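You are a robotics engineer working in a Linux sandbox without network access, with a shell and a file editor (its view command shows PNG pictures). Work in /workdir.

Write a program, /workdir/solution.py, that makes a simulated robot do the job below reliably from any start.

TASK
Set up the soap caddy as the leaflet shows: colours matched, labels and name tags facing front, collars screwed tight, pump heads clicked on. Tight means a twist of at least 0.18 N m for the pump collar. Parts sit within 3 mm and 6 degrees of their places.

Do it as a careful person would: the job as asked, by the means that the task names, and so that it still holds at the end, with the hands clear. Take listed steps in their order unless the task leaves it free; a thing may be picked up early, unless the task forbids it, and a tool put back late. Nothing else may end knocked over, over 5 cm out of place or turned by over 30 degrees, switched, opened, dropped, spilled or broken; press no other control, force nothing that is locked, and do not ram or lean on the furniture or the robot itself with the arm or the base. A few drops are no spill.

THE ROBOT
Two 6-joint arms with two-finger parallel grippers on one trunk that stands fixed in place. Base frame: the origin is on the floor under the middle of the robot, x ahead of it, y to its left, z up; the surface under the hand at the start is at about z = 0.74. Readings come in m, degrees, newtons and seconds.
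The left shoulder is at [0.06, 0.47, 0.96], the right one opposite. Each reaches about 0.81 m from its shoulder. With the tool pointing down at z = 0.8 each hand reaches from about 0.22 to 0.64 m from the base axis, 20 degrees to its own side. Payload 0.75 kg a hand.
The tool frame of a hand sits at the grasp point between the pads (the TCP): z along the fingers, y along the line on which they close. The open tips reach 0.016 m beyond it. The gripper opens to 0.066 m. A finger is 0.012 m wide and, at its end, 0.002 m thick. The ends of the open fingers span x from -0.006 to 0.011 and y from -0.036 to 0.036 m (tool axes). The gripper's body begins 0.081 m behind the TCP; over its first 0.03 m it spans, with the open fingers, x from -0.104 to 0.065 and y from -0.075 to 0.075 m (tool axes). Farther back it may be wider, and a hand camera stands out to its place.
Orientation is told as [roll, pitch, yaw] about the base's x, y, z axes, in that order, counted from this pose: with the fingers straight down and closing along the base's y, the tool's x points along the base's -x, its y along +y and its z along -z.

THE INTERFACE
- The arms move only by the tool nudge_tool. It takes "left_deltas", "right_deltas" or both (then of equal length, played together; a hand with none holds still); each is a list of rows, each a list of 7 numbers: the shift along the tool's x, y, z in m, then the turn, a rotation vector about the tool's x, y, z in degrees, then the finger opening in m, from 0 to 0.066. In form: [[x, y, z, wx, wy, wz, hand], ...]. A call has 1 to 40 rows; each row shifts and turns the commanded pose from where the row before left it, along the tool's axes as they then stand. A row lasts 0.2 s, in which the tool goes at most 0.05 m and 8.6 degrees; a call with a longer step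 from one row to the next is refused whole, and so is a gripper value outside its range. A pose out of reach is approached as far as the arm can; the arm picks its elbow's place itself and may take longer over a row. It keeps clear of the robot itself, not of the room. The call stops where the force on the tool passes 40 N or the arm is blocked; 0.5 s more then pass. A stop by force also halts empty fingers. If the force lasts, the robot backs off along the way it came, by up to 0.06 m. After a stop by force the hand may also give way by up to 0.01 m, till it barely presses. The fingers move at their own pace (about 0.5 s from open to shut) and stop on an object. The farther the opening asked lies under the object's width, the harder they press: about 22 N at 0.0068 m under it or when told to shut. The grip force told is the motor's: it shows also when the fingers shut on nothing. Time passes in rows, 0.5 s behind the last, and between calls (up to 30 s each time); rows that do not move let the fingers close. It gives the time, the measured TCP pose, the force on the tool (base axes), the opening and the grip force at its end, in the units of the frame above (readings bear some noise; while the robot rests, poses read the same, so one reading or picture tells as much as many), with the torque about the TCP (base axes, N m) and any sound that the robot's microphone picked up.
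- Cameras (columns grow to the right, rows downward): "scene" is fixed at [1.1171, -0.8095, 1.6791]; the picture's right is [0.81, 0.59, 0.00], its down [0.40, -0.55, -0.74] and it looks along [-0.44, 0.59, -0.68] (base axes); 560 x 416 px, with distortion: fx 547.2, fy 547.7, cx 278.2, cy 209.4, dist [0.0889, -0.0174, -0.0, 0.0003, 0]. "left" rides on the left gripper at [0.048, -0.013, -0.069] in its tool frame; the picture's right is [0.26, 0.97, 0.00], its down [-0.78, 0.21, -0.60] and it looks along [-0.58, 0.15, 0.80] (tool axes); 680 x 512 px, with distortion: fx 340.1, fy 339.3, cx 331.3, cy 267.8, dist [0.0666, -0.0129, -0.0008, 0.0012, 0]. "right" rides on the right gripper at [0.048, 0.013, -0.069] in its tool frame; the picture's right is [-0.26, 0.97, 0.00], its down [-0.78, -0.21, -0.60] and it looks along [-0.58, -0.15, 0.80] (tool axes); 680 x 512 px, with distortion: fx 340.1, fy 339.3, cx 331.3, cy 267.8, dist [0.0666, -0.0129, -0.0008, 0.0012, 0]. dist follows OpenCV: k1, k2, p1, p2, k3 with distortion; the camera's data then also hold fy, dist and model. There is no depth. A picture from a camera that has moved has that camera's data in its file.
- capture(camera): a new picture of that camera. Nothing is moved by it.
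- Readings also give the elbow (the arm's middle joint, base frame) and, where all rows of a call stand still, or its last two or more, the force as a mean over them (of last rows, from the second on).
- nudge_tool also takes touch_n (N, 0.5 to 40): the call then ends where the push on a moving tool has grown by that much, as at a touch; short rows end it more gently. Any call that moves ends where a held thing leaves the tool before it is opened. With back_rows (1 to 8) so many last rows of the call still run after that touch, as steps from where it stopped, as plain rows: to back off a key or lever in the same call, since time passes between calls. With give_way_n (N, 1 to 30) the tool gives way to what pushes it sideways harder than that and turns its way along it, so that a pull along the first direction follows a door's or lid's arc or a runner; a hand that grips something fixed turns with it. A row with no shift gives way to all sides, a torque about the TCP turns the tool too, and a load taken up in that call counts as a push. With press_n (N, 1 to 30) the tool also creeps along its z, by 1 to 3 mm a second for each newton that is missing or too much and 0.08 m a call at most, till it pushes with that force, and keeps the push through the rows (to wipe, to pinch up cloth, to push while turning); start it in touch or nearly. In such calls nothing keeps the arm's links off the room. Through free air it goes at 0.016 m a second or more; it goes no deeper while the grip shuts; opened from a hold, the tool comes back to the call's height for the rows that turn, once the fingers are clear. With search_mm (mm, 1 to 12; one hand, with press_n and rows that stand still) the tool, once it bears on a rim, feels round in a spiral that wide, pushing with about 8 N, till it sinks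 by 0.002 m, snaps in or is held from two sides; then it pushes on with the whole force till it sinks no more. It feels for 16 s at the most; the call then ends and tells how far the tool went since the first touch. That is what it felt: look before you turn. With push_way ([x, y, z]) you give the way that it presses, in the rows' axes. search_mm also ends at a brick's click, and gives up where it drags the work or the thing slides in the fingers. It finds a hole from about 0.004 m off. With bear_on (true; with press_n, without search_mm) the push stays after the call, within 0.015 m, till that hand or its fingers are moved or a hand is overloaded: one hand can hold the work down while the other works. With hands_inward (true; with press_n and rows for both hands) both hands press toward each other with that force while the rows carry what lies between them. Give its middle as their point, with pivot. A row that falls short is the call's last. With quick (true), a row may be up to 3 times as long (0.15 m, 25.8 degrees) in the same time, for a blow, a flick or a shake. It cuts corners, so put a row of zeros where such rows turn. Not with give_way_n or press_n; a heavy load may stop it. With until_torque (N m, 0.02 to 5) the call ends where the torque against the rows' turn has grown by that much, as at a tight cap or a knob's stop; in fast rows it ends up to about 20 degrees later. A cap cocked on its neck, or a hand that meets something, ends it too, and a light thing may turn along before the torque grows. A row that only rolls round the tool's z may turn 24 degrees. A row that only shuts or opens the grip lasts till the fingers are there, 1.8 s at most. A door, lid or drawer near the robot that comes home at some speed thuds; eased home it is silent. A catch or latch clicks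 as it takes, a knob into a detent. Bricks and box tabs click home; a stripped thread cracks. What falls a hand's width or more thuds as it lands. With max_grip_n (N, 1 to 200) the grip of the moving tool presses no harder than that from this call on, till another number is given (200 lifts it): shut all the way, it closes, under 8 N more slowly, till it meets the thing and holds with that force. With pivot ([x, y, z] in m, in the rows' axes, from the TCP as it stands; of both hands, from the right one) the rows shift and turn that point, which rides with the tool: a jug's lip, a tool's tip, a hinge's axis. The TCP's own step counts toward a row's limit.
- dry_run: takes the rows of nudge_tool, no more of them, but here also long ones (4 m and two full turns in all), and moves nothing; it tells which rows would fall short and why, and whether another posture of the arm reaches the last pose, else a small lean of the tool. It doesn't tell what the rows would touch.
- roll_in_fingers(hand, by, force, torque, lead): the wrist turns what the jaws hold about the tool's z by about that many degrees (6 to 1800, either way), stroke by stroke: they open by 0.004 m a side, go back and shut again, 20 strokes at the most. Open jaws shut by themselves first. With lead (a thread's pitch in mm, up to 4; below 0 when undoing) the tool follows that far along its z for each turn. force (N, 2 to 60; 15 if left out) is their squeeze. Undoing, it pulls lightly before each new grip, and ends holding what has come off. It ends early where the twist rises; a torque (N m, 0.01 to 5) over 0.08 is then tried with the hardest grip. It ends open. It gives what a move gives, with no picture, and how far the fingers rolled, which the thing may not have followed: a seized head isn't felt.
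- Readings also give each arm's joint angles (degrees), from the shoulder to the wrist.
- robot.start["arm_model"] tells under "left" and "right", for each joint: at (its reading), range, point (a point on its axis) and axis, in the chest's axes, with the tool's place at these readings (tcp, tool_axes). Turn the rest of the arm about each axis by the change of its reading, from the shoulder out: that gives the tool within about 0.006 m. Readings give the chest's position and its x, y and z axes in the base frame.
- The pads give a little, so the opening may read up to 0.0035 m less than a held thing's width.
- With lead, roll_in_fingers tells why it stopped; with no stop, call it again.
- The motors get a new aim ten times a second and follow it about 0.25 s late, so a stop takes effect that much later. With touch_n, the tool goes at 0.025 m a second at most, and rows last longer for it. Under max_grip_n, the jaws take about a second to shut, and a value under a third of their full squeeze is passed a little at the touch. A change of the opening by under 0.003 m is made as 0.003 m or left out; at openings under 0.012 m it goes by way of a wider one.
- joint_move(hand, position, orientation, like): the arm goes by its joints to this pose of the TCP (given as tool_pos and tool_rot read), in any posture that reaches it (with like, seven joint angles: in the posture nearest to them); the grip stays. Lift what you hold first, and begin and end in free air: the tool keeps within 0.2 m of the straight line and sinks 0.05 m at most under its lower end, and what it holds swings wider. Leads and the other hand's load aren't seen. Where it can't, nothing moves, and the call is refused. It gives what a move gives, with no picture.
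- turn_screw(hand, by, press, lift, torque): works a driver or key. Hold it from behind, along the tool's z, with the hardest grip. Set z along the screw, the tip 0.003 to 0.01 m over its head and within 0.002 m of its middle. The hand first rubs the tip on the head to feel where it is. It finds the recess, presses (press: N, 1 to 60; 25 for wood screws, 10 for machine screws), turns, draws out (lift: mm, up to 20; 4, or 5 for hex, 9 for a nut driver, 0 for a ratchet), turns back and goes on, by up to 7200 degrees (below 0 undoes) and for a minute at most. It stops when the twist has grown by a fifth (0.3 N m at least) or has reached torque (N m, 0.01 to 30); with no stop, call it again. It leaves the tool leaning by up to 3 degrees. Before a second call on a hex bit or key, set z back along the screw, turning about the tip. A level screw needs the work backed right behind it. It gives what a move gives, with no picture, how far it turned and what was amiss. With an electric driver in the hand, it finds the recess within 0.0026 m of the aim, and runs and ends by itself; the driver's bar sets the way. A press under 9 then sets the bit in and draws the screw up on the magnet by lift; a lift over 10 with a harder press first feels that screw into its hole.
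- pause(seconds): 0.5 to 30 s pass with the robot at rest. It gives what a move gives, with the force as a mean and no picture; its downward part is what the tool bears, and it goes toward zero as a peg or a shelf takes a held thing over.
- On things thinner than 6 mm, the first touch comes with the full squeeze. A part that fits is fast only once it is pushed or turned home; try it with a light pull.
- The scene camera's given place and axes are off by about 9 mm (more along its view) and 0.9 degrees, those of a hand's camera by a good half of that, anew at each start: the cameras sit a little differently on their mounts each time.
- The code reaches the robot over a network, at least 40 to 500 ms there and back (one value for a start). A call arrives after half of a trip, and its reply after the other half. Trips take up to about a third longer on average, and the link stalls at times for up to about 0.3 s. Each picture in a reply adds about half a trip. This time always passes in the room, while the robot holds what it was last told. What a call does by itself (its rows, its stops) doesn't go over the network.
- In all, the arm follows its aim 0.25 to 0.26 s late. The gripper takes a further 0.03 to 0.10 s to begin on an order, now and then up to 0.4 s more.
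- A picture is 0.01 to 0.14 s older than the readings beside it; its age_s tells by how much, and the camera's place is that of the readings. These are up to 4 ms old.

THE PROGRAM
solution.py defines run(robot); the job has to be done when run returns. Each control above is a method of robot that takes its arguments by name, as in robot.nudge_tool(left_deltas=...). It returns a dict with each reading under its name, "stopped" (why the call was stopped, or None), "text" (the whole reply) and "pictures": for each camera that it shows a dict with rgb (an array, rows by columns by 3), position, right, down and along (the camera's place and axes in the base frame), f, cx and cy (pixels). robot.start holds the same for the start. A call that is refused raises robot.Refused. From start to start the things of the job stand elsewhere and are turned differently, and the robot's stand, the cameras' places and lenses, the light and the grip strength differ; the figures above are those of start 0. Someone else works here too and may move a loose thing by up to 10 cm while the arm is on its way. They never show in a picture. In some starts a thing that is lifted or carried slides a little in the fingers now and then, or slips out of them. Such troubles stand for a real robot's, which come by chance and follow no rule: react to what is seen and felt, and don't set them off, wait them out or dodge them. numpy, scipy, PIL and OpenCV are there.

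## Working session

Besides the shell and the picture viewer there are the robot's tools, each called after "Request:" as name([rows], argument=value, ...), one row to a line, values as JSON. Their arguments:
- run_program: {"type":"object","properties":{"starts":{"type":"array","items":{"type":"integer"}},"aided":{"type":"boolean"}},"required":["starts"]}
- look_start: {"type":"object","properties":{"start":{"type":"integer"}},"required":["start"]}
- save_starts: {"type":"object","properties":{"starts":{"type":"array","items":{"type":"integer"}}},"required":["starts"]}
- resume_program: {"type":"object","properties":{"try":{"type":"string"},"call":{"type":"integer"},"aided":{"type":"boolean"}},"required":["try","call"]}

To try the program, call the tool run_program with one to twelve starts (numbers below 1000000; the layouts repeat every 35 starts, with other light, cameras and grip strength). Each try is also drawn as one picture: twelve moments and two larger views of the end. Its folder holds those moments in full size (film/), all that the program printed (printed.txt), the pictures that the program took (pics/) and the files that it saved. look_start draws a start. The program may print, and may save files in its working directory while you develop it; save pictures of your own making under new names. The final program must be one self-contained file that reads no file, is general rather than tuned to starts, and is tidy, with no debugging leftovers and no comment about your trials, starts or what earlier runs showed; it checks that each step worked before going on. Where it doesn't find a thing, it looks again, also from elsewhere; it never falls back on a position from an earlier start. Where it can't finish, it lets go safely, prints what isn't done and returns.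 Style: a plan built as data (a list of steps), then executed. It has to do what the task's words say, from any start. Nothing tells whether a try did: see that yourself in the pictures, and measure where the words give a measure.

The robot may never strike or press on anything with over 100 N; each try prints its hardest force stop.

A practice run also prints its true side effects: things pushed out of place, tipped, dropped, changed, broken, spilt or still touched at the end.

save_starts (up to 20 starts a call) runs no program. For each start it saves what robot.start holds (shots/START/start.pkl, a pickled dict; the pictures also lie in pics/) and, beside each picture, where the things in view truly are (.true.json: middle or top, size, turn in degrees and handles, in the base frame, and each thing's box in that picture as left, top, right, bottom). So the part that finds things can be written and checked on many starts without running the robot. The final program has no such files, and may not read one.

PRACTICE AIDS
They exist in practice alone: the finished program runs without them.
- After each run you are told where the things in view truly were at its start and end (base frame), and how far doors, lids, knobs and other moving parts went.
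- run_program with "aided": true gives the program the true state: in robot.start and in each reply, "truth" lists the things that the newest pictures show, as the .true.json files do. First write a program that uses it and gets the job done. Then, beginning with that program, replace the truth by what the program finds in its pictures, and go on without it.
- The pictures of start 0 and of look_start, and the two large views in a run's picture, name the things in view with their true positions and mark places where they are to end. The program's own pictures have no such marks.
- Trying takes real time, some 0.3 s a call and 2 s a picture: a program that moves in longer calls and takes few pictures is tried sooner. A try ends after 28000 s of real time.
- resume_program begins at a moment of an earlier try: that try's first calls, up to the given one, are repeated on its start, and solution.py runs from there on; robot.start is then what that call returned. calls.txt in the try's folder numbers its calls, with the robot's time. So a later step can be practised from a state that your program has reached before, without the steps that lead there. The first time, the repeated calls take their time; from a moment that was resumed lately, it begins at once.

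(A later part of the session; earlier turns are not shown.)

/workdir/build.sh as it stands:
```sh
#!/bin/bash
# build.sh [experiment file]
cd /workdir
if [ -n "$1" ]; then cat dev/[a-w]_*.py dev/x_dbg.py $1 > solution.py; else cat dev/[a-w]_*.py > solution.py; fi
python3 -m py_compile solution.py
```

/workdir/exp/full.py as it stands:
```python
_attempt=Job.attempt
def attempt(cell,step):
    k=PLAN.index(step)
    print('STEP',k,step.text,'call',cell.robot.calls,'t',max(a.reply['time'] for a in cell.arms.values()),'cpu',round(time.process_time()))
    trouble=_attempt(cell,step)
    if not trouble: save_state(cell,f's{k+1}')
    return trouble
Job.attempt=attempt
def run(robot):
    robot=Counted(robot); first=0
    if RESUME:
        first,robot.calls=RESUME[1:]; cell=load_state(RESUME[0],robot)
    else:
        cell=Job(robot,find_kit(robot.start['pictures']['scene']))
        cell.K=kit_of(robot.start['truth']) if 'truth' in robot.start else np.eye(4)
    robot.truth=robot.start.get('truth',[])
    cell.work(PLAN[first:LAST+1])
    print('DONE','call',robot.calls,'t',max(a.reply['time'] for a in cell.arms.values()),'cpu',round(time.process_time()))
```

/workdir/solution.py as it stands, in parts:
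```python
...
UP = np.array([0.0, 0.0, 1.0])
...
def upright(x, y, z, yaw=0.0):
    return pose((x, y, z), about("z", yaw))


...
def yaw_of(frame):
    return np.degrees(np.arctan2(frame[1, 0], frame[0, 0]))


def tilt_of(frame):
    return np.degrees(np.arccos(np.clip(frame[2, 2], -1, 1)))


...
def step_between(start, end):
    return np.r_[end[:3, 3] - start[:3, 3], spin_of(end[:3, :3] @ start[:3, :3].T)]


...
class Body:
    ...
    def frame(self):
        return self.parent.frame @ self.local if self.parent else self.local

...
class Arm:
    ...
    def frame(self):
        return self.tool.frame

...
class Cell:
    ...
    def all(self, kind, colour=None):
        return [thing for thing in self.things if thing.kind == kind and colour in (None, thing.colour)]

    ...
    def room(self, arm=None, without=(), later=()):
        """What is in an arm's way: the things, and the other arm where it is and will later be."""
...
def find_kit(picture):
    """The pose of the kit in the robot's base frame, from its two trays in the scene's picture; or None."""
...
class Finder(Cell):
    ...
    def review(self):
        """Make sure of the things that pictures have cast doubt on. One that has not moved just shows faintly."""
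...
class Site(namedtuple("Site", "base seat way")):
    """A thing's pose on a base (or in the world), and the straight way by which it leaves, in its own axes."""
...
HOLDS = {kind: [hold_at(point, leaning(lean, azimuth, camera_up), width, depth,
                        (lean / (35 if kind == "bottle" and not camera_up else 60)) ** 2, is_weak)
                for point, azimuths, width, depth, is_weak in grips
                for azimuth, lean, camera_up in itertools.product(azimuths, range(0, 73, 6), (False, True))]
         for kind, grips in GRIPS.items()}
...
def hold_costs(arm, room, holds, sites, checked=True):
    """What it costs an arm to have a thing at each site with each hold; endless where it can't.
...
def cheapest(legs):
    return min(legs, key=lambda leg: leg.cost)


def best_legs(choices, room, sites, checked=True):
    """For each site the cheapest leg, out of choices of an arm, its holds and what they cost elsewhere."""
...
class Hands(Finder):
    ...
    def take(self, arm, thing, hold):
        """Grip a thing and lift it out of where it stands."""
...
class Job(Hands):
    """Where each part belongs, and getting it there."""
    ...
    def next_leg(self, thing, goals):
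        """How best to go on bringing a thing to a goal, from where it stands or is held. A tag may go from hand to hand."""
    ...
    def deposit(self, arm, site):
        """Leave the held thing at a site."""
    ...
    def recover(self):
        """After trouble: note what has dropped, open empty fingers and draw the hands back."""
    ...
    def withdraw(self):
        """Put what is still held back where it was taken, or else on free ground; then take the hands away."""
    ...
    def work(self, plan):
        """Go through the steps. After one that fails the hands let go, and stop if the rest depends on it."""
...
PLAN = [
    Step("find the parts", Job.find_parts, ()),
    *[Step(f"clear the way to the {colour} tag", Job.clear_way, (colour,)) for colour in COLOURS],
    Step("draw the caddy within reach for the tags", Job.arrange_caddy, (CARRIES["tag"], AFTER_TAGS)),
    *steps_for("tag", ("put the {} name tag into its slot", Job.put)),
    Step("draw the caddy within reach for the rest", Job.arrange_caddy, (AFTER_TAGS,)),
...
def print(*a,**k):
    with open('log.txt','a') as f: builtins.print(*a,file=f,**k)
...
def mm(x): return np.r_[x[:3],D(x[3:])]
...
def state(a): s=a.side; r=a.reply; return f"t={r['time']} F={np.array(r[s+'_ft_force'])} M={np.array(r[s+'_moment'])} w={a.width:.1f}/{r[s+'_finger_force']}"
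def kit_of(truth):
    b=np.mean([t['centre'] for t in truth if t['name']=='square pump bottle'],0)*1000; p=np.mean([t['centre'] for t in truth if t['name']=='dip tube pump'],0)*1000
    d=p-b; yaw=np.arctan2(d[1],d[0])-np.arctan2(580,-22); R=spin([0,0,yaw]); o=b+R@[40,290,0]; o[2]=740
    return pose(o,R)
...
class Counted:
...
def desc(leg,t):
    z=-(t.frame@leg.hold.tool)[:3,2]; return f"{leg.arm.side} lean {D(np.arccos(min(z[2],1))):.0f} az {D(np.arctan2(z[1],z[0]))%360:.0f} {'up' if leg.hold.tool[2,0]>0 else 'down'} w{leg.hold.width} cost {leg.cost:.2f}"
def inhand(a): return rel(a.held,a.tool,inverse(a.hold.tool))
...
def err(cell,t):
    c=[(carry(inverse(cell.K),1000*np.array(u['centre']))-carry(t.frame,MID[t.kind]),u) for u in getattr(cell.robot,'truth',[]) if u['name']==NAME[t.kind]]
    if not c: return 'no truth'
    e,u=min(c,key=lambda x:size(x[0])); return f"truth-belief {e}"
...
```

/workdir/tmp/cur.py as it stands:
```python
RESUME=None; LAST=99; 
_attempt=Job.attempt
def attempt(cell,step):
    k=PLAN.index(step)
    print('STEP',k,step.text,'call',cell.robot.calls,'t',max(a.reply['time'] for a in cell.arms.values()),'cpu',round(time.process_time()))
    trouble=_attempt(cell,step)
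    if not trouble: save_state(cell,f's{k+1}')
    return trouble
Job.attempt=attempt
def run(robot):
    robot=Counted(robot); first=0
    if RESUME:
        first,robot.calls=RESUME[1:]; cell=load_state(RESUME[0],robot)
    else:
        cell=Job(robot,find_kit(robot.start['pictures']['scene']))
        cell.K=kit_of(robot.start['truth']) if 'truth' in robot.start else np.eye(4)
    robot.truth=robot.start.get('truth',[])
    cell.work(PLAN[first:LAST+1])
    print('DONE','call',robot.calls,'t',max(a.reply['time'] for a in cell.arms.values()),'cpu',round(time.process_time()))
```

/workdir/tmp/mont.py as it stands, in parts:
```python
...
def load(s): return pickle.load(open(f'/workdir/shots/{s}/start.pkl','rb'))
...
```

```bash
cd /workdir; cat > exp/e54.py <<'EOF'
_run=run
def run(robot):
    key=[round(x,3) for x in robot.start['right_tool_pos']]
    if key not in KEYS: return _run(robot)
    robot=Counted(robot)
    cell=Job(robot,find_kit(robot.start['pictures']['scene'])); cell.K=kit_of(robot.start['truth']); robot.truth=robot.start['truth']
    cell.work([PLAN[0]])
    for rep,(lo,hi) in enumerate(((0,20),(28,38),(40,50),(52,62))):
        for clip in cell.all('clip'):
            try:
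                cell.review()
                arms=cell.arms.values(); room=cell.room(without=[clip])
                holds=[h for h in HOLDS['clip'] if h.width>35 and lo<=180-tilt_of(h.tool)<=hi]
                src=Site(None,clip.frame,40*UP)
                fetch=[(a,holds,hold_costs(a,room,holds,[src])[0]) for a in arms]
                leg=cheapest(best_legs(fetch,room,[Site(None,clip.frame@upright(0,0,0,y),25*UP) for y in (-20,20)]))
                if leg.arm is None:
                    print('== none',clip,lo); leg=cell.next_leg(clip,[Site(None,clip.frame@upright(0,0,0,-35),25*UP)])
                print('==',clip,round(yaw_of(clip.frame)),desc(leg,clip))
                cell.take(leg.arm,clip,leg.hold); print('   taken',state(leg.arm),inhand(leg.arm),err(cell,clip))
                cell.deposit(leg.arm,leg.site); print('   down',mm(step_between(leg.site.frame,clip.frame)),err(cell,clip))
            except Trouble as e:
                print('TROUBLE',e); cell.recover()
    cell.withdraw()
EOF
python3 - <<'EOF'
import pickle
keys=[[round(float(x),3) for x in pickle.load(open(f'/workdir/shots/{n}/start.pkl','rb'))['right_tool_pos']] for n in (5,0)]
open('/workdir/tmp/cur.py','w').write(f"RESUME=None; LAST=99; KEYS={keys}\n"+open('/workdir/exp/full.py').read()+open('/workdir/exp/e54.py').read())
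EOF
./build.sh tmp/cur.py; python3 -m pyflakes solution.py 2>&1 | head
```

```text
python3.13: No module named pyflakes
```

Request:
run_program(starts=[5,0,138,113,124,127,135,122,128,117,136,139], aided=true)

```text
start 5: the program ran to its end; ended at 419 s after 264 calls; force stops 0; side effects: none; picture: runs/054_start5/film.png
truly, at the start (base frame, m): square pump bottle middle [0.434, -0.351, 0.803], turned 99.0 degrees; name tag middle [0.528, -0.265, 0.762], turned 91.0 degrees; dip tube pump middle [0.405, 0.156, 0.819], turned 91.0 degrees; lock clip middle [0.612, -0.434, 0.75], turned 91.0 degrees; square pump bottle middle [0.433, -0.266, 0.803], turned 85.0 degrees; name tag middle [0.53, -0.435, 0.762], turned 91.0 degrees; dip tube pump middle [0.404, 0.228, 0.819], turned 91.0 degrees; lock clip middle [0.611, -0.349, 0.75], turned 91.0 degrees; square pump bottle middle [0.435, -0.436, 0.803], turned 95.0 degrees; name tag middle [0.529, -0.35, 0.762], turned 91.0 degrees; dip tube pump middle [0.404, 0.3, 0.819], turned 91.0 degrees; lock clip middle [0.61, -0.264, 0.75], turned 91.0 degrees; pump collar middle [0.503, 0.144, 0.752], turned 91.0 degrees; press-on pump head middle [0.596, 0.149, 0.754], turned 106.0 degrees; pump collar middle [0.501, 0.229, 0.752], turned 91.0 degrees; press-on pump head middle [0.595, 0.228, 0.754], turned 81.0 degrees
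truly, at the end (base frame, m): square pump bottle middle [0.436, -0.351, 0.803], turned 99.0 degrees; name tag middle [0.529, -0.265, 0.762], turned 91.0 degrees; dip tube pump middle [0.405, 0.156, 0.819], turned 91.0 degrees; lock clip middle [0.611, -0.44, 0.75], turned 20.0 degrees; square pump bottle middle [0.435, -0.266, 0.803], turned 85.0 degrees; name tag middle [0.531, -0.435, 0.762], turned 91.0 degrees; dip tube pump middle [0.404, 0.228, 0.819], turned 91.0 degrees; lock clip middle [0.61, -0.352, 0.75], turned 35.0 degrees; square pump bottle middle [0.437, -0.436, 0.803], turned 95.0 degrees; name tag middle [0.53, -0.35, 0.762], turned 91.0 degrees; dip tube pump middle [0.404, 0.3, 0.819], turned 91.0 degrees; lock clip middle [0.61, -0.269, 0.75], turned 33.0 degrees; pump collar middle [0.503, 0.144, 0.752], turned 91.0 degrees; press-on pump head middle [0.596, 0.149, 0.754], turned 106.0 degrees; pump collar middle [0.501, 0.229, 0.752], turned 91.0 degrees; press-on pump head middle [0.595, 0.228, 0.754], turned 81.0 degrees

start 0: the program ran to its end; ended at 452 s after 262 calls; force stops 0; side effects: none; picture: runs/054_start0/film.png
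truly, at the start (base frame, m): square pump bottle middle [0.48, -0.305, 0.803], turned 98.0 degrees; name tag middle [0.575, -0.22, 0.762], turned 90.0 degrees; dip tube pump middle [0.458, 0.203, 0.819], turned 90.0 degrees; lock clip middle [0.657, -0.39, 0.75], turned 90.0 degrees; square pump bottle middle [0.48, -0.22, 0.803], turned 84.0 degrees; name tag middle [0.575, -0.39, 0.762], turned 90.0 degrees; dip tube pump middle [0.458, 0.275, 0.819], turned 90.0 degrees; lock clip middle [0.657, -0.305, 0.75], turned 90.0 degrees; square pump bottle middle [0.48, -0.39, 0.803], turned 94.0 degrees; name tag middle [0.575, -0.305, 0.762], turned 90.0 degrees; dip tube pump middle [0.458, 0.347, 0.819], turned 90.0 degrees; lock clip middle [0.657, -0.22, 0.75], turned 90.0 degrees; pump collar middle [0.555, 0.19, 0.752], turned 90.0 degrees; press-on pump head middle [0.648, 0.193, 0.754], turned 105.0 degrees; pump collar middle [0.555, 0.275, 0.752], turned 90.0 degrees; press-on pump head middle [0.631, 0.281, 0.754], turned 82.0 degrees
truly, at the end (base frame, m): square pump bottle middle [0.48, -0.305, 0.803], turned 98.0 degrees; name tag middle [0.575, -0.22, 0.762], turned 90.0 degrees; dip tube pump middle [0.458, 0.203, 0.819], turned 90.0 degrees; lock clip middle [0.647, -0.393, 0.75], turned -32.0 degrees; square pump bottle middle [0.48, -0.22, 0.803], turned 84.0 degrees; name tag middle [0.575, -0.39, 0.762], turned 90.0 degrees; dip tube pump middle [0.458, 0.275, 0.819], turned 90.0 degrees; lock clip middle [0.65, -0.311, 0.75], turned -19.0 degrees; square pump bottle middle [0.48, -0.39, 0.803], turned 94.0 degrees; name tag middle [0.575, -0.305, 0.762], turned 90.0 degrees; dip tube pump middle [0.458, 0.347, 0.819], turned 90.0 degrees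; lock clip middle [0.645, -0.221, 0.75], turned -36.0 degrees; pump collar middle [0.555, 0.19, 0.752], turned 90.0 degrees; press-on pump head middle [0.648, 0.193, 0.754], turned 105.0 degrees; pump collar middle [0.555, 0.275, 0.752], turned 90.0 degrees; press-on pump head middle [0.631, 0.281, 0.754], turned 82.0 degrees

start 138: the program ran to its end; ended at 1715 s after 878 calls; force stops 0; side effects: none; picture: runs/054_start138/film.png
truly, at the start (base frame, m): square pump bottle middle [0.53, -0.255, 0.803], turned 98.0 degrees; name tag middle [0.625, -0.17, 0.762], turned 90.0 degrees; dip tube pump middle [0.508, 0.253, 0.819], turned 90.0 degrees; lock clip middle [0.707, -0.34, 0.75], turned 90.0 degrees; square pump bottle middle [0.53, -0.17, 0.803], turned 84.0 degrees; name tag middle [0.625, -0.34, 0.762], turned 90.0 degrees; dip tube pump middle [0.508, 0.325, 0.819], turned 90.0 degrees; lock clip middle [0.707, -0.255, 0.75], turned 90.0 degrees; square pump bottle middle [0.53, -0.34, 0.803], turned 94.0 degrees; name tag middle [0.625, -0.255, 0.762], turned 90.0 degrees; dip tube pump middle [0.508, 0.397, 0.819], turned 90.0 degrees; lock clip middle [0.707, -0.17, 0.75], turned 90.0 degrees; pump collar middle [0.605, 0.24, 0.752], turned 90.0 degrees; press-on pump head middle [0.698, 0.243, 0.754], turned 105.0 degrees; pump collar middle [0.605, 0.325, 0.752], turned 90.0 degrees; press-on pump head middle [0.698, 0.323, 0.754], turned 80.0 degrees
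truly, at the end (base frame, m): square pump bottle middle [0.519, -0.019, 0.807], turned 90.0 degrees; name tag middle [0.565, -0.019, 0.778], turned 90.0 degrees; dip tube pump middle [0.52, -0.019, 0.827], turned 149.0 degrees; lock clip middle [0.707, -0.34, 0.75], turned 90.0 degrees; square pump bottle middle [0.52, 0.053, 0.807], turned 89.0 degrees; name tag middle [0.566, 0.053, 0.778], turned 90.0 degrees; dip tube pump middle [0.52, 0.053, 0.827], turned 151.0 degrees; lock clip middle [0.707, -0.255, 0.75], turned 90.0 degrees; square pump bottle middle [0.521, 0.125, 0.807], turned 88.0 degrees; name tag middle [0.566, 0.125, 0.778], turned 89.0 degrees; dip tube pump middle [0.52, 0.125, 0.827], turned -4.0 degrees; lock clip middle [0.528, 0.125, 0.878], turned 91.0 degrees; pump collar middle [0.519, -0.019, 0.864], turned -44.0 degrees; press-on pump head middle [0.698, 0.243, 0.754], turned 105.0 degrees; pump collar middle [0.52, 0.053, 0.864], turned -43.0 degrees; press-on pump head middle [0.698, 0.322, 0.754], turned 80.0 degrees
Could not slide the orange lock clip on: the orange clip cannot be brought to its place.
Not done: slide the orange lock clip on; slide the teal lock clip on; see that the teal lock clip sits right; click a head onto the teal bottle; see that the orange lock clip sits right; click a head onto the orange bottle; see that the purple lock clip sits right; click a head onto the purple bottle; see that the teal bottle's head faces front; see that the orange bottle's head faces front; see that the purple bottle's head faces front; take the hands away

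start 113: the program ran to its end; ended at 1898 s after 919 calls; force stops 0; side effects: none; picture: runs/054_start113/film.png
truly, at the start (base frame, m): square pump bottle middle [0.531, -0.251, 0.803], turned 98.0 degrees; name tag middle [0.626, -0.165, 0.762], turned 90.0 degrees; dip tube pump middle [0.505, 0.257, 0.819], turned 90.0 degrees; lock clip middle [0.709, -0.334, 0.75], turned 90.0 degrees; square pump bottle middle [0.531, -0.166, 0.803], turned 84.0 degrees; name tag middle [0.627, -0.335, 0.762], turned 90.0 degrees; dip tube pump middle [0.505, 0.329, 0.819], turned 90.0 degrees; lock clip middle [0.709, -0.249, 0.75], turned 90.0 degrees; square pump bottle middle [0.532, -0.336, 0.803], turned 94.0 degrees; name tag middle [0.627, -0.25, 0.762], turned 90.0 degrees; dip tube pump middle [0.504, 0.401, 0.819], turned 90.0 degrees; lock clip middle [0.708, -0.164, 0.75], turned 90.0 degrees; pump collar middle [0.603, 0.245, 0.752], turned 90.0 degrees; press-on pump head middle [0.696, 0.249, 0.754], turned 105.0 degrees; pump collar middle [0.62, 0.35, 0.752], turned 63.0 degrees; press-on pump head middle [0.695, 0.328, 0.754], turned 80.0 degrees
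truly, at the end (base frame, m): square pump bottle middle [0.523, -0.069, 0.807], turned 92.0 degrees; name tag middle [0.568, -0.066, 0.778], turned 93.0 degrees; dip tube pump middle [0.523, -0.069, 0.827], turned -27.0 degrees; lock clip middle [0.709, -0.334, 0.75], turned 91.0 degrees; square pump bottle middle [0.519, 0.003, 0.807], turned 93.0 degrees; name tag middle [0.563, 0.005, 0.778], turned 93.0 degrees; dip tube pump middle [0.519, 0.003, 0.827], turned 6.0 degrees; lock clip middle [0.708, -0.249, 0.75], turned 90.0 degrees; square pump bottle middle [0.515, 0.074, 0.807], turned 93.0 degrees; name tag middle [0.56, 0.076, 0.778], turned 93.0 degrees; dip tube pump middle [0.515, 0.075, 0.827], turned -29.0 degrees; lock clip middle [0.536, -0.029, 0.784], turned 0.0 degrees; pump collar middle [0.523, -0.069, 0.864], turned -72.0 degrees; press-on pump head middle [0.695, 0.248, 0.754], turned 106.0 degrees; pump collar middle [0.519, 0.003, 0.864], turned -96.0 degrees; press-on pump head middle [0.694, 0.328, 0.754], turned 81.0 degrees
Could not slide the purple lock clip on: not found: purple clip.
Not done: slide the purple lock clip on; slide the orange lock clip on; slide the teal lock clip on; see that the teal lock clip sits right; click a head onto the teal bottle; see that the orange lock clip sits right; click a head onto the orange bottle; see that the purple lock clip sits right; click a head onto the purple bottle; see that the teal bottle's head faces front; see that the orange bottle's head faces front; see that the purple bottle's head faces front; take the hands away

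start 124: the program ran to its end; ended at 2479 s after 1241 calls; force stops 0; side effects: none; picture: runs/054_start124/film.png
truly, at the start (base frame, m): square pump bottle middle [0.526, -0.247, 0.803], turned 98.0 degrees; name tag middle [0.621, -0.162, 0.762], turned 90.0 degrees; dip tube pump middle [0.504, 0.261, 0.819], turned 90.0 degrees; lock clip middle [0.703, -0.333, 0.75], turned 90.0 degrees; square pump bottle middle [0.526, -0.162, 0.803], turned 84.0 degrees; name tag middle [0.621, -0.333, 0.762], turned 90.0 degrees; dip tube pump middle [0.504, 0.333, 0.819], turned 90.0 degrees; lock clip middle [0.703, -0.248, 0.75], turned 90.0 degrees; square pump bottle middle [0.525, -0.332, 0.803], turned 94.0 degrees; name tag middle [0.621, -0.248, 0.762], turned 90.0 degrees; dip tube pump middle [0.504, 0.405, 0.819], turned 90.0 degrees; lock clip middle [0.703, -0.163, 0.75], turned 90.0 degrees; pump collar middle [0.601, 0.248, 0.752], turned 90.0 degrees; press-on pump head middle [0.694, 0.251, 0.754], turned 105.0 degrees; pump collar middle [0.615, 0.324, 0.752], turned -75.0 degrees; press-on pump head middle [0.694, 0.33, 0.754], turned 80.0 degrees
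truly, at the end (base frame, m): square pump bottle middle [0.517, -0.014, 0.807], turned 91.0 degrees; name tag middle [0.562, -0.014, 0.778], turned 91.0 degrees; lock clip middle [0.524, -0.013, 0.878], turned 95.0 degrees; square pump bottle middle [0.516, 0.058, 0.807], turned 91.0 degrees; name tag middle [0.562, 0.058, 0.778], turned 90.0 degrees; lock clip middle [0.523, 0.059, 0.878], turned 90.0 degrees; square pump bottle middle [0.516, 0.13, 0.807], turned 91.0 degrees; name tag middle [0.561, 0.13, 0.778], turned 91.0 degrees; lock clip middle [0.523, 0.129, 0.878], turned 91.0 degrees; pump collar middle [0.517, -0.014, 0.864], turned -44.0 degrees; press-on pump head middle [0.531, -0.014, 0.896], turned 90.0 degrees; pump collar middle [0.516, 0.058, 0.864], turned 3.0 degrees; press-on pump head middle [0.53, 0.058, 0.896], turned 91.0 degrees; pump collar middle [0.516, 0.13, 0.864], turned 75.0 degrees; press-on pump head middle [0.53, 0.13, 0.896], turned 91.0 degrees; yellow pyjama top middle [0.627, -0.504, 0.775], its own corners (two of the hem, then the upper outer ends) [[0.699, -0.506, 0.742], [0.64, -0.507, 0.741], [0.586, -0.415, 0.744], [0.69, -0.567, 0.741]], the middle of its top edge [0.528, -0.484, 0.742], 19% lying open
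Could not see that the purple lock clip sits right: the purple clip is not where it was.

start 127: the program ran to its end; ended at 877 s after 379 calls; force stops 0; side effects: none; picture: runs/054_start127/film.png
truly, at the start (base frame, m): square pump bottle middle [0.481, -0.15, 0.803], turned 98.0 degrees; name tag middle [0.576, -0.065, 0.762], turned 90.0 degrees; dip tube pump middle [0.461, 0.358, 0.819], turned 90.0 degrees; lock clip middle [0.658, -0.235, 0.75], turned 90.0 degrees; square pump bottle middle [0.481, -0.065, 0.803], turned 84.0 degrees; name tag middle [0.576, -0.235, 0.762], turned 90.0 degrees; dip tube pump middle [0.461, 0.43, 0.819], turned 90.0 degrees; lock clip middle [0.658, -0.15, 0.75], turned 90.0 degrees; square pump bottle middle [0.481, -0.235, 0.803], turned 94.0 degrees; name tag middle [0.576, -0.15, 0.762], turned 90.0 degrees; dip tube pump middle [0.461, 0.502, 0.819], turned 90.0 degrees; lock clip middle [0.658, -0.065, 0.75], turned 90.0 degrees; pump collar middle [0.558, 0.345, 0.752], turned 90.0 degrees; press-on pump head middle [0.651, 0.348, 0.754], turned 105.0 degrees; pump collar middle [0.558, 0.43, 0.752], turned 90.0 degrees; press-on pump head middle [0.651, 0.427, 0.754], turned 80.0 degrees
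truly, at the end (base frame, m): square pump bottle middle [0.476, -0.155, 0.803], turned 101.0 degrees; name tag middle [0.514, 0.035, 0.778], turned 90.0 degrees; dip tube pump middle [0.461, 0.358, 0.819], turned 90.0 degrees; lock clip middle [0.659, -0.235, 0.75], turned 90.0 degrees; square pump bottle middle [0.351, -0.139, 0.799], turned 89.0 degrees; name tag middle [0.514, 0.107, 0.778], turned 90.0 degrees; dip tube pump middle [0.461, 0.43, 0.819], turned 90.0 degrees; lock clip middle [0.659, -0.15, 0.75], turned 90.0 degrees; square pump bottle middle [0.515, -0.078, 0.769], turned 86.0 degrees; name tag middle [0.514, 0.179, 0.778], turned 90.0 degrees; dip tube pump middle [0.461, 0.502, 0.819], turned 90.0 degrees; lock clip middle [0.659, -0.065, 0.75], turned 90.0 degrees; pump collar middle [0.558, 0.345, 0.752], turned 90.0 degrees; press-on pump head middle [0.651, 0.348, 0.754], turned 105.0 degrees; pump collar middle [0.558, 0.43, 0.752], turned 90.0 degrees; press-on pump head middle [0.651, 0.427, 0.754], turned 80.0 degrees
Could not stand the purple bottle in its pocket: not found: purple bottle.
Not done: stand the purple bottle in its pocket; stand the orange bottle in its pocket; stand the teal bottle in its pocket; put a pump into the teal bottle; put a pump into the orange bottle; put a pump into the purple bottle; put a collar on the teal bottle; screw the teal bottle's collar tight; put a collar on the orange bottle; screw the orange bottle's collar tight; put a collar on the purple bottle; screw the purple bottle's collar tight; slide the purple lock clip on; slide the orange lock clip on; slide the teal lock clip on; see that the teal lock clip sits right; click a head onto the teal bottle; see that the orange lock clip sits right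; click a head onto the orange bottle; see that the purple lock clip sits right; click a head onto the purple bottle; see that the teal bottle's head faces front; see that the orange bottle's head faces front; see that the purple bottle's head faces front; take the hands away

start 135: the program ran to its end; ended at 1831 s after 912 calls; force stops 0; side effects: none; picture: runs/054_start135/film.png
truly, at the start (base frame, m): square pump bottle middle [0.471, -0.143, 0.803], turned 97.0 degrees; name tag middle [0.568, -0.06, 0.762], turned 89.0 degrees; dip tube pump middle [0.459, 0.365, 0.819], turned 89.0 degrees; lock clip middle [0.647, -0.232, 0.75], turned 89.0 degrees; square pump bottle middle [0.473, -0.058, 0.803], turned 83.0 degrees; name tag middle [0.565, -0.23, 0.762], turned 89.0 degrees; dip tube pump middle [0.461, 0.437, 0.819], turned 89.0 degrees; lock clip middle [0.648, -0.147, 0.75], turned 89.0 degrees; square pump bottle middle [0.47, -0.228, 0.803], turned 93.0 degrees; name tag middle [0.566, -0.145, 0.762], turned 89.0 degrees; dip tube pump middle [0.462, 0.509, 0.819], turned 89.0 degrees; lock clip middle [0.65, -0.062, 0.75], turned 89.0 degrees; pump collar middle [0.556, 0.35, 0.752], turned 89.0 degrees; press-on pump head middle [0.649, 0.352, 0.754], turned 104.0 degrees; pump collar middle [0.558, 0.435, 0.752], turned 89.0 degrees; press-on pump head middle [0.651, 0.431, 0.754], turned 79.0 degrees
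truly, at the end (base frame, m): square pump bottle middle [0.467, 0.074, 0.807], turned 89.0 degrees; name tag middle [0.512, 0.074, 0.778], turned 89.0 degrees; dip tube pump middle [0.467, 0.074, 0.827], turned -89.0 degrees; lock clip middle [0.648, -0.232, 0.75], turned 89.0 degrees; square pump bottle middle [0.468, 0.147, 0.807], turned 88.0 degrees; name tag middle [0.513, 0.146, 0.778], turned 89.0 degrees; dip tube pump middle [0.468, 0.147, 0.827], turned -149.0 degrees; lock clip middle [0.476, 0.146, 0.878], turned 88.0 degrees; square pump bottle middle [0.469, 0.219, 0.807], turned 88.0 degrees; name tag middle [0.514, 0.218, 0.778], turned 89.0 degrees; dip tube pump middle [0.469, 0.219, 0.827], turned -154.0 degrees; lock clip middle [0.477, 0.218, 0.878], turned 87.0 degrees; pump collar middle [0.467, 0.074, 0.864], turned 46.0 degrees; press-on pump head middle [0.649, 0.351, 0.754], turned 104.0 degrees; pump collar middle [0.468, 0.147, 0.864], turned 12.0 degrees; press-on pump head middle [0.651, 0.43, 0.754], turned 79.0 degrees
Could not slide the teal lock clip on: the teal clip cannot be brought to its place.
Not done: slide the teal lock clip on; see that the teal lock clip sits right; click a head onto the teal bottle; see that the orange lock clip sits right; click a head onto the orange bottle; see that the purple lock clip sits right; click a head onto the purple bottle; see that the teal bottle's head faces front; see that the orange bottle's head faces front; see that the purple bottle's head faces front; take the hands away

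start 122: the program ran to its end; ended at 1941 s after 884 calls; force stops 0; side effects: none; picture: runs/054_start122/film.png
truly, at the start (base frame, m): square pump bottle middle [0.48, -0.368, 0.803], turned 99.0 degrees; name tag middle [0.574, -0.281, 0.762], turned 91.0 degrees; dip tube pump middle [0.451, 0.14, 0.819], turned 91.0 degrees; lock clip middle [0.658, -0.45, 0.75], turned 91.0 degrees; square pump bottle middle [0.479, -0.283, 0.803], turned 85.0 degrees; name tag middle [0.576, -0.451, 0.762], turned 91.0 degrees; dip tube pump middle [0.45, 0.212, 0.819], turned 91.0 degrees; lock clip middle [0.657, -0.365, 0.75], turned 91.0 degrees; square pump bottle middle [0.481, -0.453, 0.803], turned 95.0 degrees; name tag middle [0.575, -0.366, 0.762], turned 91.0 degrees; dip tube pump middle [0.449, 0.284, 0.819], turned 91.0 degrees; lock clip middle [0.656, -0.28, 0.75], turned 91.0 degrees; pump collar middle [0.548, 0.128, 0.752], turned 91.0 degrees; press-on pump head middle [0.641, 0.133, 0.754], turned 106.0 degrees; pump collar middle [0.556, 0.229, 0.752], turned 17.0 degrees; press-on pump head middle [0.64, 0.212, 0.754], turned 81.0 degrees
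truly, at the end (base frame, m): square pump bottle middle [0.465, -0.116, 0.807], turned 90.0 degrees; name tag middle [0.51, -0.115, 0.778], turned 90.0 degrees; lock clip middle [0.471, -0.116, 0.878], turned 89.0 degrees; square pump bottle middle [0.464, -0.044, 0.807], turned 90.0 degrees; name tag middle [0.509, -0.044, 0.778], turned 90.0 degrees; lock clip middle [0.473, -0.043, 0.878], turned 94.0 degrees; square pump bottle middle [0.464, 0.028, 0.807], turned 90.0 degrees; name tag middle [0.51, 0.028, 0.778], turned 90.0 degrees; dip tube pump middle [0.464, 0.028, 0.827], turned -29.0 degrees; lock clip middle [0.472, 0.028, 0.878], turned 88.0 degrees; pump collar middle [0.465, -0.116, 0.864], turned -70.0 degrees; press-on pump head middle [0.478, -0.116, 0.896], turned 88.0 degrees; pump collar middle [0.464, -0.044, 0.864], turned -115.0 degrees; press-on pump head middle [0.478, -0.044, 0.896], turned 90.0 degrees; pump collar middle [0.464, 0.028, 0.864], turned 77.0 degrees; press-on pump head middle [0.478, 0.028, 0.896], turned 90.0 degrees

start 128: the program ran to its end; ended at 745 s after 342 calls; force stops 0; side effects: none; picture: runs/054_start128/film.png
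truly, at the start (base frame, m): square pump bottle middle [0.48, -0.362, 0.803], turned 98.0 degrees; name tag middle [0.575, -0.278, 0.762], turned 90.0 degrees; dip tube pump middle [0.459, 0.146, 0.819], turned 90.0 degrees; lock clip middle [0.657, -0.448, 0.75], turned 90.0 degrees; square pump bottle middle [0.48, -0.277, 0.803], turned 84.0 degrees; name tag middle [0.575, -0.448, 0.762], turned 90.0 degrees; dip tube pump middle [0.459, 0.218, 0.819], turned 90.0 degrees; lock clip middle [0.657, -0.363, 0.75], turned 90.0 degrees; square pump bottle middle [0.48, -0.447, 0.803], turned 94.0 degrees; name tag middle [0.575, -0.363, 0.762], turned 90.0 degrees; dip tube pump middle [0.459, 0.29, 0.819], turned 90.0 degrees; lock clip middle [0.657, -0.278, 0.75], turned 90.0 degrees; pump collar middle [0.556, 0.133, 0.752], turned 90.0 degrees; press-on pump head middle [0.649, 0.136, 0.754], turned 105.0 degrees; pump collar middle [0.556, 0.218, 0.752], turned 90.0 degrees; press-on pump head middle [0.65, 0.215, 0.754], turned 80.0 degrees
truly, at the end (base frame, m): square pump bottle middle [0.477, -0.129, 0.807], turned 89.0 degrees; name tag middle [0.522, -0.129, 0.778], turned 89.0 degrees; dip tube pump middle [0.46, 0.145, 0.819], turned 78.0 degrees; lock clip middle [0.656, -0.448, 0.75], turned 90.0 degrees; square pump bottle middle [0.478, -0.057, 0.807], turned 90.0 degrees; name tag middle [0.522, -0.057, 0.778], turned 89.0 degrees; dip tube pump middle [0.459, 0.218, 0.819], turned 90.0 degrees; lock clip middle [0.657, -0.363, 0.75], turned 90.0 degrees; square pump bottle middle [0.477, 0.015, 0.807], turned 91.0 degrees; name tag middle [0.523, 0.014, 0.778], turned 90.0 degrees; dip tube pump middle [0.459, 0.29, 0.819], turned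 90.0 degrees; lock clip middle [0.657, -0.278, 0.75], turned 90.0 degrees; pump collar middle [0.556, 0.133, 0.752], turned 90.0 degrees; press-on pump head middle [0.649, 0.136, 0.754], turned 105.0 degrees; pump collar middle [0.556, 0.218, 0.752], turned 90.0 degrees; press-on pump head middle [0.65, 0.215, 0.754], turned 80.0 degrees
Could not put a pump into the teal bottle: the fingers did not get a proper hold of the pump.
Not done: put a pump into the teal bottle; put a pump into the orange bottle; put a pump into the purple bottle; put a collar on the teal bottle; screw the teal bottle's collar tight; put a collar on the orange bottle; screw the orange bottle's collar tight; put a collar on the purple bottle; screw the purple bottle's collar tight; slide the purple lock clip on; slide the orange lock clip on; slide the teal lock clip on; see that the teal lock clip sits right; click a head onto the teal bottle; see that the orange lock clip sits right; click a head onto the orange bottle; see that the purple lock clip sits right; click a head onto the purple bottle; see that the teal bottle's head faces front; see that the orange bottle's head faces front; see that the purple bottle's head faces front; take the hands away

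start 117: the program ran to its end; ended at 1752 s after 868 calls; force stops 0; side effects: none; picture: runs/054_start117/film.png
truly, at the start (base frame, m): square pump bottle middle [0.466, -0.345, 0.803], turned 96.0 degrees; name tag middle [0.564, -0.263, 0.762], turned 88.0 degrees; dip tube pump middle [0.459, 0.163, 0.819], turned 88.0 degrees; lock clip middle [0.641, -0.435, 0.75], turned 88.0 degrees; square pump bottle middle [0.469, -0.26, 0.803], turned 82.0 degrees; name tag middle [0.559, -0.433, 0.762], turned 88.0 degrees; dip tube pump middle [0.461, 0.235, 0.819], turned 88.0 degrees; lock clip middle [0.643, -0.35, 0.75], turned 88.0 degrees; square pump bottle middle [0.464, -0.43, 0.803], turned 92.0 degrees; name tag middle [0.561, -0.348, 0.762], turned 88.0 degrees; dip tube pump middle [0.463, 0.307, 0.819], turned 88.0 degrees; lock clip middle [0.646, -0.265, 0.75], turned 88.0 degrees; pump collar middle [0.555, 0.147, 0.752], turned 88.0 degrees; press-on pump head middle [0.649, 0.148, 0.754], turned 103.0 degrees; pump collar middle [0.558, 0.232, 0.752], turned 88.0 degrees; press-on pump head middle [0.651, 0.227, 0.754], turned 78.0 degrees
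truly, at the end (base frame, m): square pump bottle middle [0.457, -0.097, 0.807], turned 88.0 degrees; name tag middle [0.502, -0.099, 0.778], turned 88.0 degrees; dip tube pump middle [0.456, -0.097, 0.827], turned 145.0 degrees; lock clip middle [0.466, -0.099, 0.878], turned 84.0 degrees; square pump bottle middle [0.459, -0.025, 0.807], turned 88.0 degrees; name tag middle [0.504, -0.028, 0.778], turned 88.0 degrees; dip tube pump middle [0.46, -0.025, 0.827], turned 127.0 degrees; lock clip middle [0.467, -0.024, 0.878], turned 89.0 degrees; square pump bottle middle [0.462, 0.046, 0.807], turned 87.0 degrees; name tag middle [0.508, 0.044, 0.778], turned 87.0 degrees; dip tube pump middle [0.463, 0.047, 0.827], turned -65.0 degrees; lock clip middle [0.471, 0.046, 0.878], turned 85.0 degrees; pump collar middle [0.457, -0.097, 0.864], turned -42.0 degrees; press-on pump head middle [0.47, -0.098, 0.896], turned 85.0 degrees; pump collar middle [0.459, -0.025, 0.864], turned -50.0 degrees; press-on pump head middle [0.473, -0.025, 0.896], turned 88.0 degrees

start 136: the program ran to its end; ended at 1742 s after 934 calls; force stops 0; side effects: none; picture: runs/054_start136/film.png
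truly, at the start (base frame, m): square pump bottle middle [0.541, -0.264, 0.803], turned 100.0 degrees; name tag middle [0.633, -0.176, 0.762], turned 92.0 degrees; dip tube pump middle [0.502, 0.243, 0.819], turned 92.0 degrees; lock clip middle [0.721, -0.343, 0.75], turned 92.0 degrees; square pump bottle middle [0.538, -0.179, 0.803], turned 86.0 degrees; name tag middle [0.639, -0.346, 0.762], turned 92.0 degrees; dip tube pump middle [0.5, 0.315, 0.819], turned 92.0 degrees; lock clip middle [0.718, -0.258, 0.75], turned 92.0 degrees; square pump bottle middle [0.544, -0.349, 0.803], turned 96.0 degrees; name tag middle [0.636, -0.261, 0.762], turned 92.0 degrees; dip tube pump middle [0.498, 0.387, 0.819], turned 92.0 degrees; lock clip middle [0.715, -0.174, 0.75], turned 92.0 degrees; pump collar middle [0.6, 0.233, 0.752], turned 92.0 degrees; press-on pump head middle [0.693, 0.24, 0.754], turned 107.0 degrees; pump collar middle [0.602, 0.338, 0.752], turned -97.0 degrees; press-on pump head middle [0.69, 0.319, 0.754], turned 82.0 degrees
truly, at the end (base frame, m): square pump bottle middle [0.524, -0.043, 0.807], turned 92.0 degrees; name tag middle [0.569, -0.04, 0.778], turned 93.0 degrees; dip tube pump middle [0.524, -0.043, 0.827], turned 18.0 degrees; lock clip middle [0.721, -0.343, 0.75], turned 92.0 degrees; square pump bottle middle [0.52, 0.029, 0.807], turned 92.0 degrees; name tag middle [0.565, 0.032, 0.778], turned 93.0 degrees; dip tube pump middle [0.52, 0.029, 0.827], turned 152.0 degrees; lock clip middle [0.718, -0.258, 0.75], turned 92.0 degrees; square pump bottle middle [0.515, 0.101, 0.807], turned 93.0 degrees; name tag middle [0.561, 0.104, 0.778], turned 93.0 degrees; dip tube pump middle [0.515, 0.101, 0.827], turned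 -33.0 degrees; lock clip middle [0.523, 0.101, 0.878], turned 93.0 degrees; pump collar middle [0.524, -0.043, 0.864], turned -44.0 degrees; press-on pump head middle [0.689, 0.239, 0.754], turned 106.0 degrees; pump collar middle [0.52, 0.029, 0.864], turned 133.0 degrees; press-on pump head middle [0.687, 0.318, 0.754], turned 81.0 degrees
Could not slide the orange lock clip on: the orange clip cannot be brought to its place.
Not done: slide the orange lock clip on; slide the teal lock clip on; see that the teal lock clip sits right; click a head onto the teal bottle; see that the orange lock clip sits right; click a head onto the orange bottle; see that the purple lock clip sits right; click a head onto the purple bottle; see that the teal bottle's head faces front; see that the orange bottle's head faces front; see that the purple bottle's head faces front; take the hands away

start 139: the program ran to its end; ended at 1843 s after 895 calls; force stops 0; side effects: none; picture: runs/054_start139/film.png
truly, at the start (base frame, m): square pump bottle middle [0.53, -0.255, 0.803], turned 98.0 degrees; name tag middle [0.625, -0.17, 0.762], turned 90.0 degrees; dip tube pump middle [0.508, 0.253, 0.819], turned 90.0 degrees; lock clip middle [0.707, -0.34, 0.75], turned 90.0 degrees; square pump bottle middle [0.53, -0.17, 0.803], turned 84.0 degrees; name tag middle [0.625, -0.34, 0.762], turned 90.0 degrees; dip tube pump middle [0.508, 0.325, 0.819], turned 90.0 degrees; lock clip middle [0.707, -0.255, 0.75], turned 90.0 degrees; square pump bottle middle [0.53, -0.34, 0.803], turned 94.0 degrees; name tag middle [0.625, -0.255, 0.762], turned 90.0 degrees; dip tube pump middle [0.508, 0.397, 0.819], turned 90.0 degrees; lock clip middle [0.707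, -0.17, 0.75], turned 90.0 degrees; pump collar middle [0.605, 0.24, 0.752], turned 90.0 degrees; press-on pump head middle [0.698, 0.244, 0.754], turned 105.0 degrees; pump collar middle [0.605, 0.325, 0.752], turned 90.0 degrees; press-on pump head middle [0.698, 0.323, 0.754], turned 80.0 degrees
truly, at the end (base frame, m): square pump bottle middle [0.52, -0.035, 0.807], turned 92.0 degrees; name tag middle [0.565, -0.034, 0.778], turned 92.0 degrees; dip tube pump middle [0.52, -0.034, 0.827], turned 151.0 degrees; lock clip middle [0.707, -0.34, 0.75], turned 90.0 degrees; square pump bottle middle [0.518, 0.037, 0.807], turned 90.0 degrees; name tag middle [0.564, 0.038, 0.778], turned 91.0 degrees; dip tube pump middle [0.518, 0.037, 0.827], turned 142.0 degrees; lock clip middle [0.707, -0.255, 0.75], turned 90.0 degrees; square pump bottle middle [0.516, 0.109, 0.807], turned 92.0 degrees; name tag middle [0.562, 0.11, 0.778], turned 92.0 degrees; dip tube pump middle [0.516, 0.109, 0.827], turned -25.0 degrees; lock clip middle [0.525, 0.109, 0.878], turned 92.0 degrees; pump collar middle [0.52, -0.035, 0.864], turned -43.0 degrees; press-on pump head middle [0.698, 0.244, 0.754], turned 105.0 degrees; pump collar middle [0.518, 0.037, 0.864], turned -44.0 degrees; press-on pump head middle [0.698, 0.323, 0.754], turned 80.0 degrees
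Could not slide the orange lock clip on: the orange clip cannot be brought to its place.
Not done: slide the orange lock clip on; slide the teal lock clip on; see that the teal lock clip sits right; click a head onto the teal bottle; see that the orange lock clip sits right; click a head onto the orange bottle; see that the purple lock clip sits right; click a head onto the purple bottle; see that the teal bottle's head faces front; see that the orange bottle's head faces front; see that the purple bottle's head faces front; take the hands away
```

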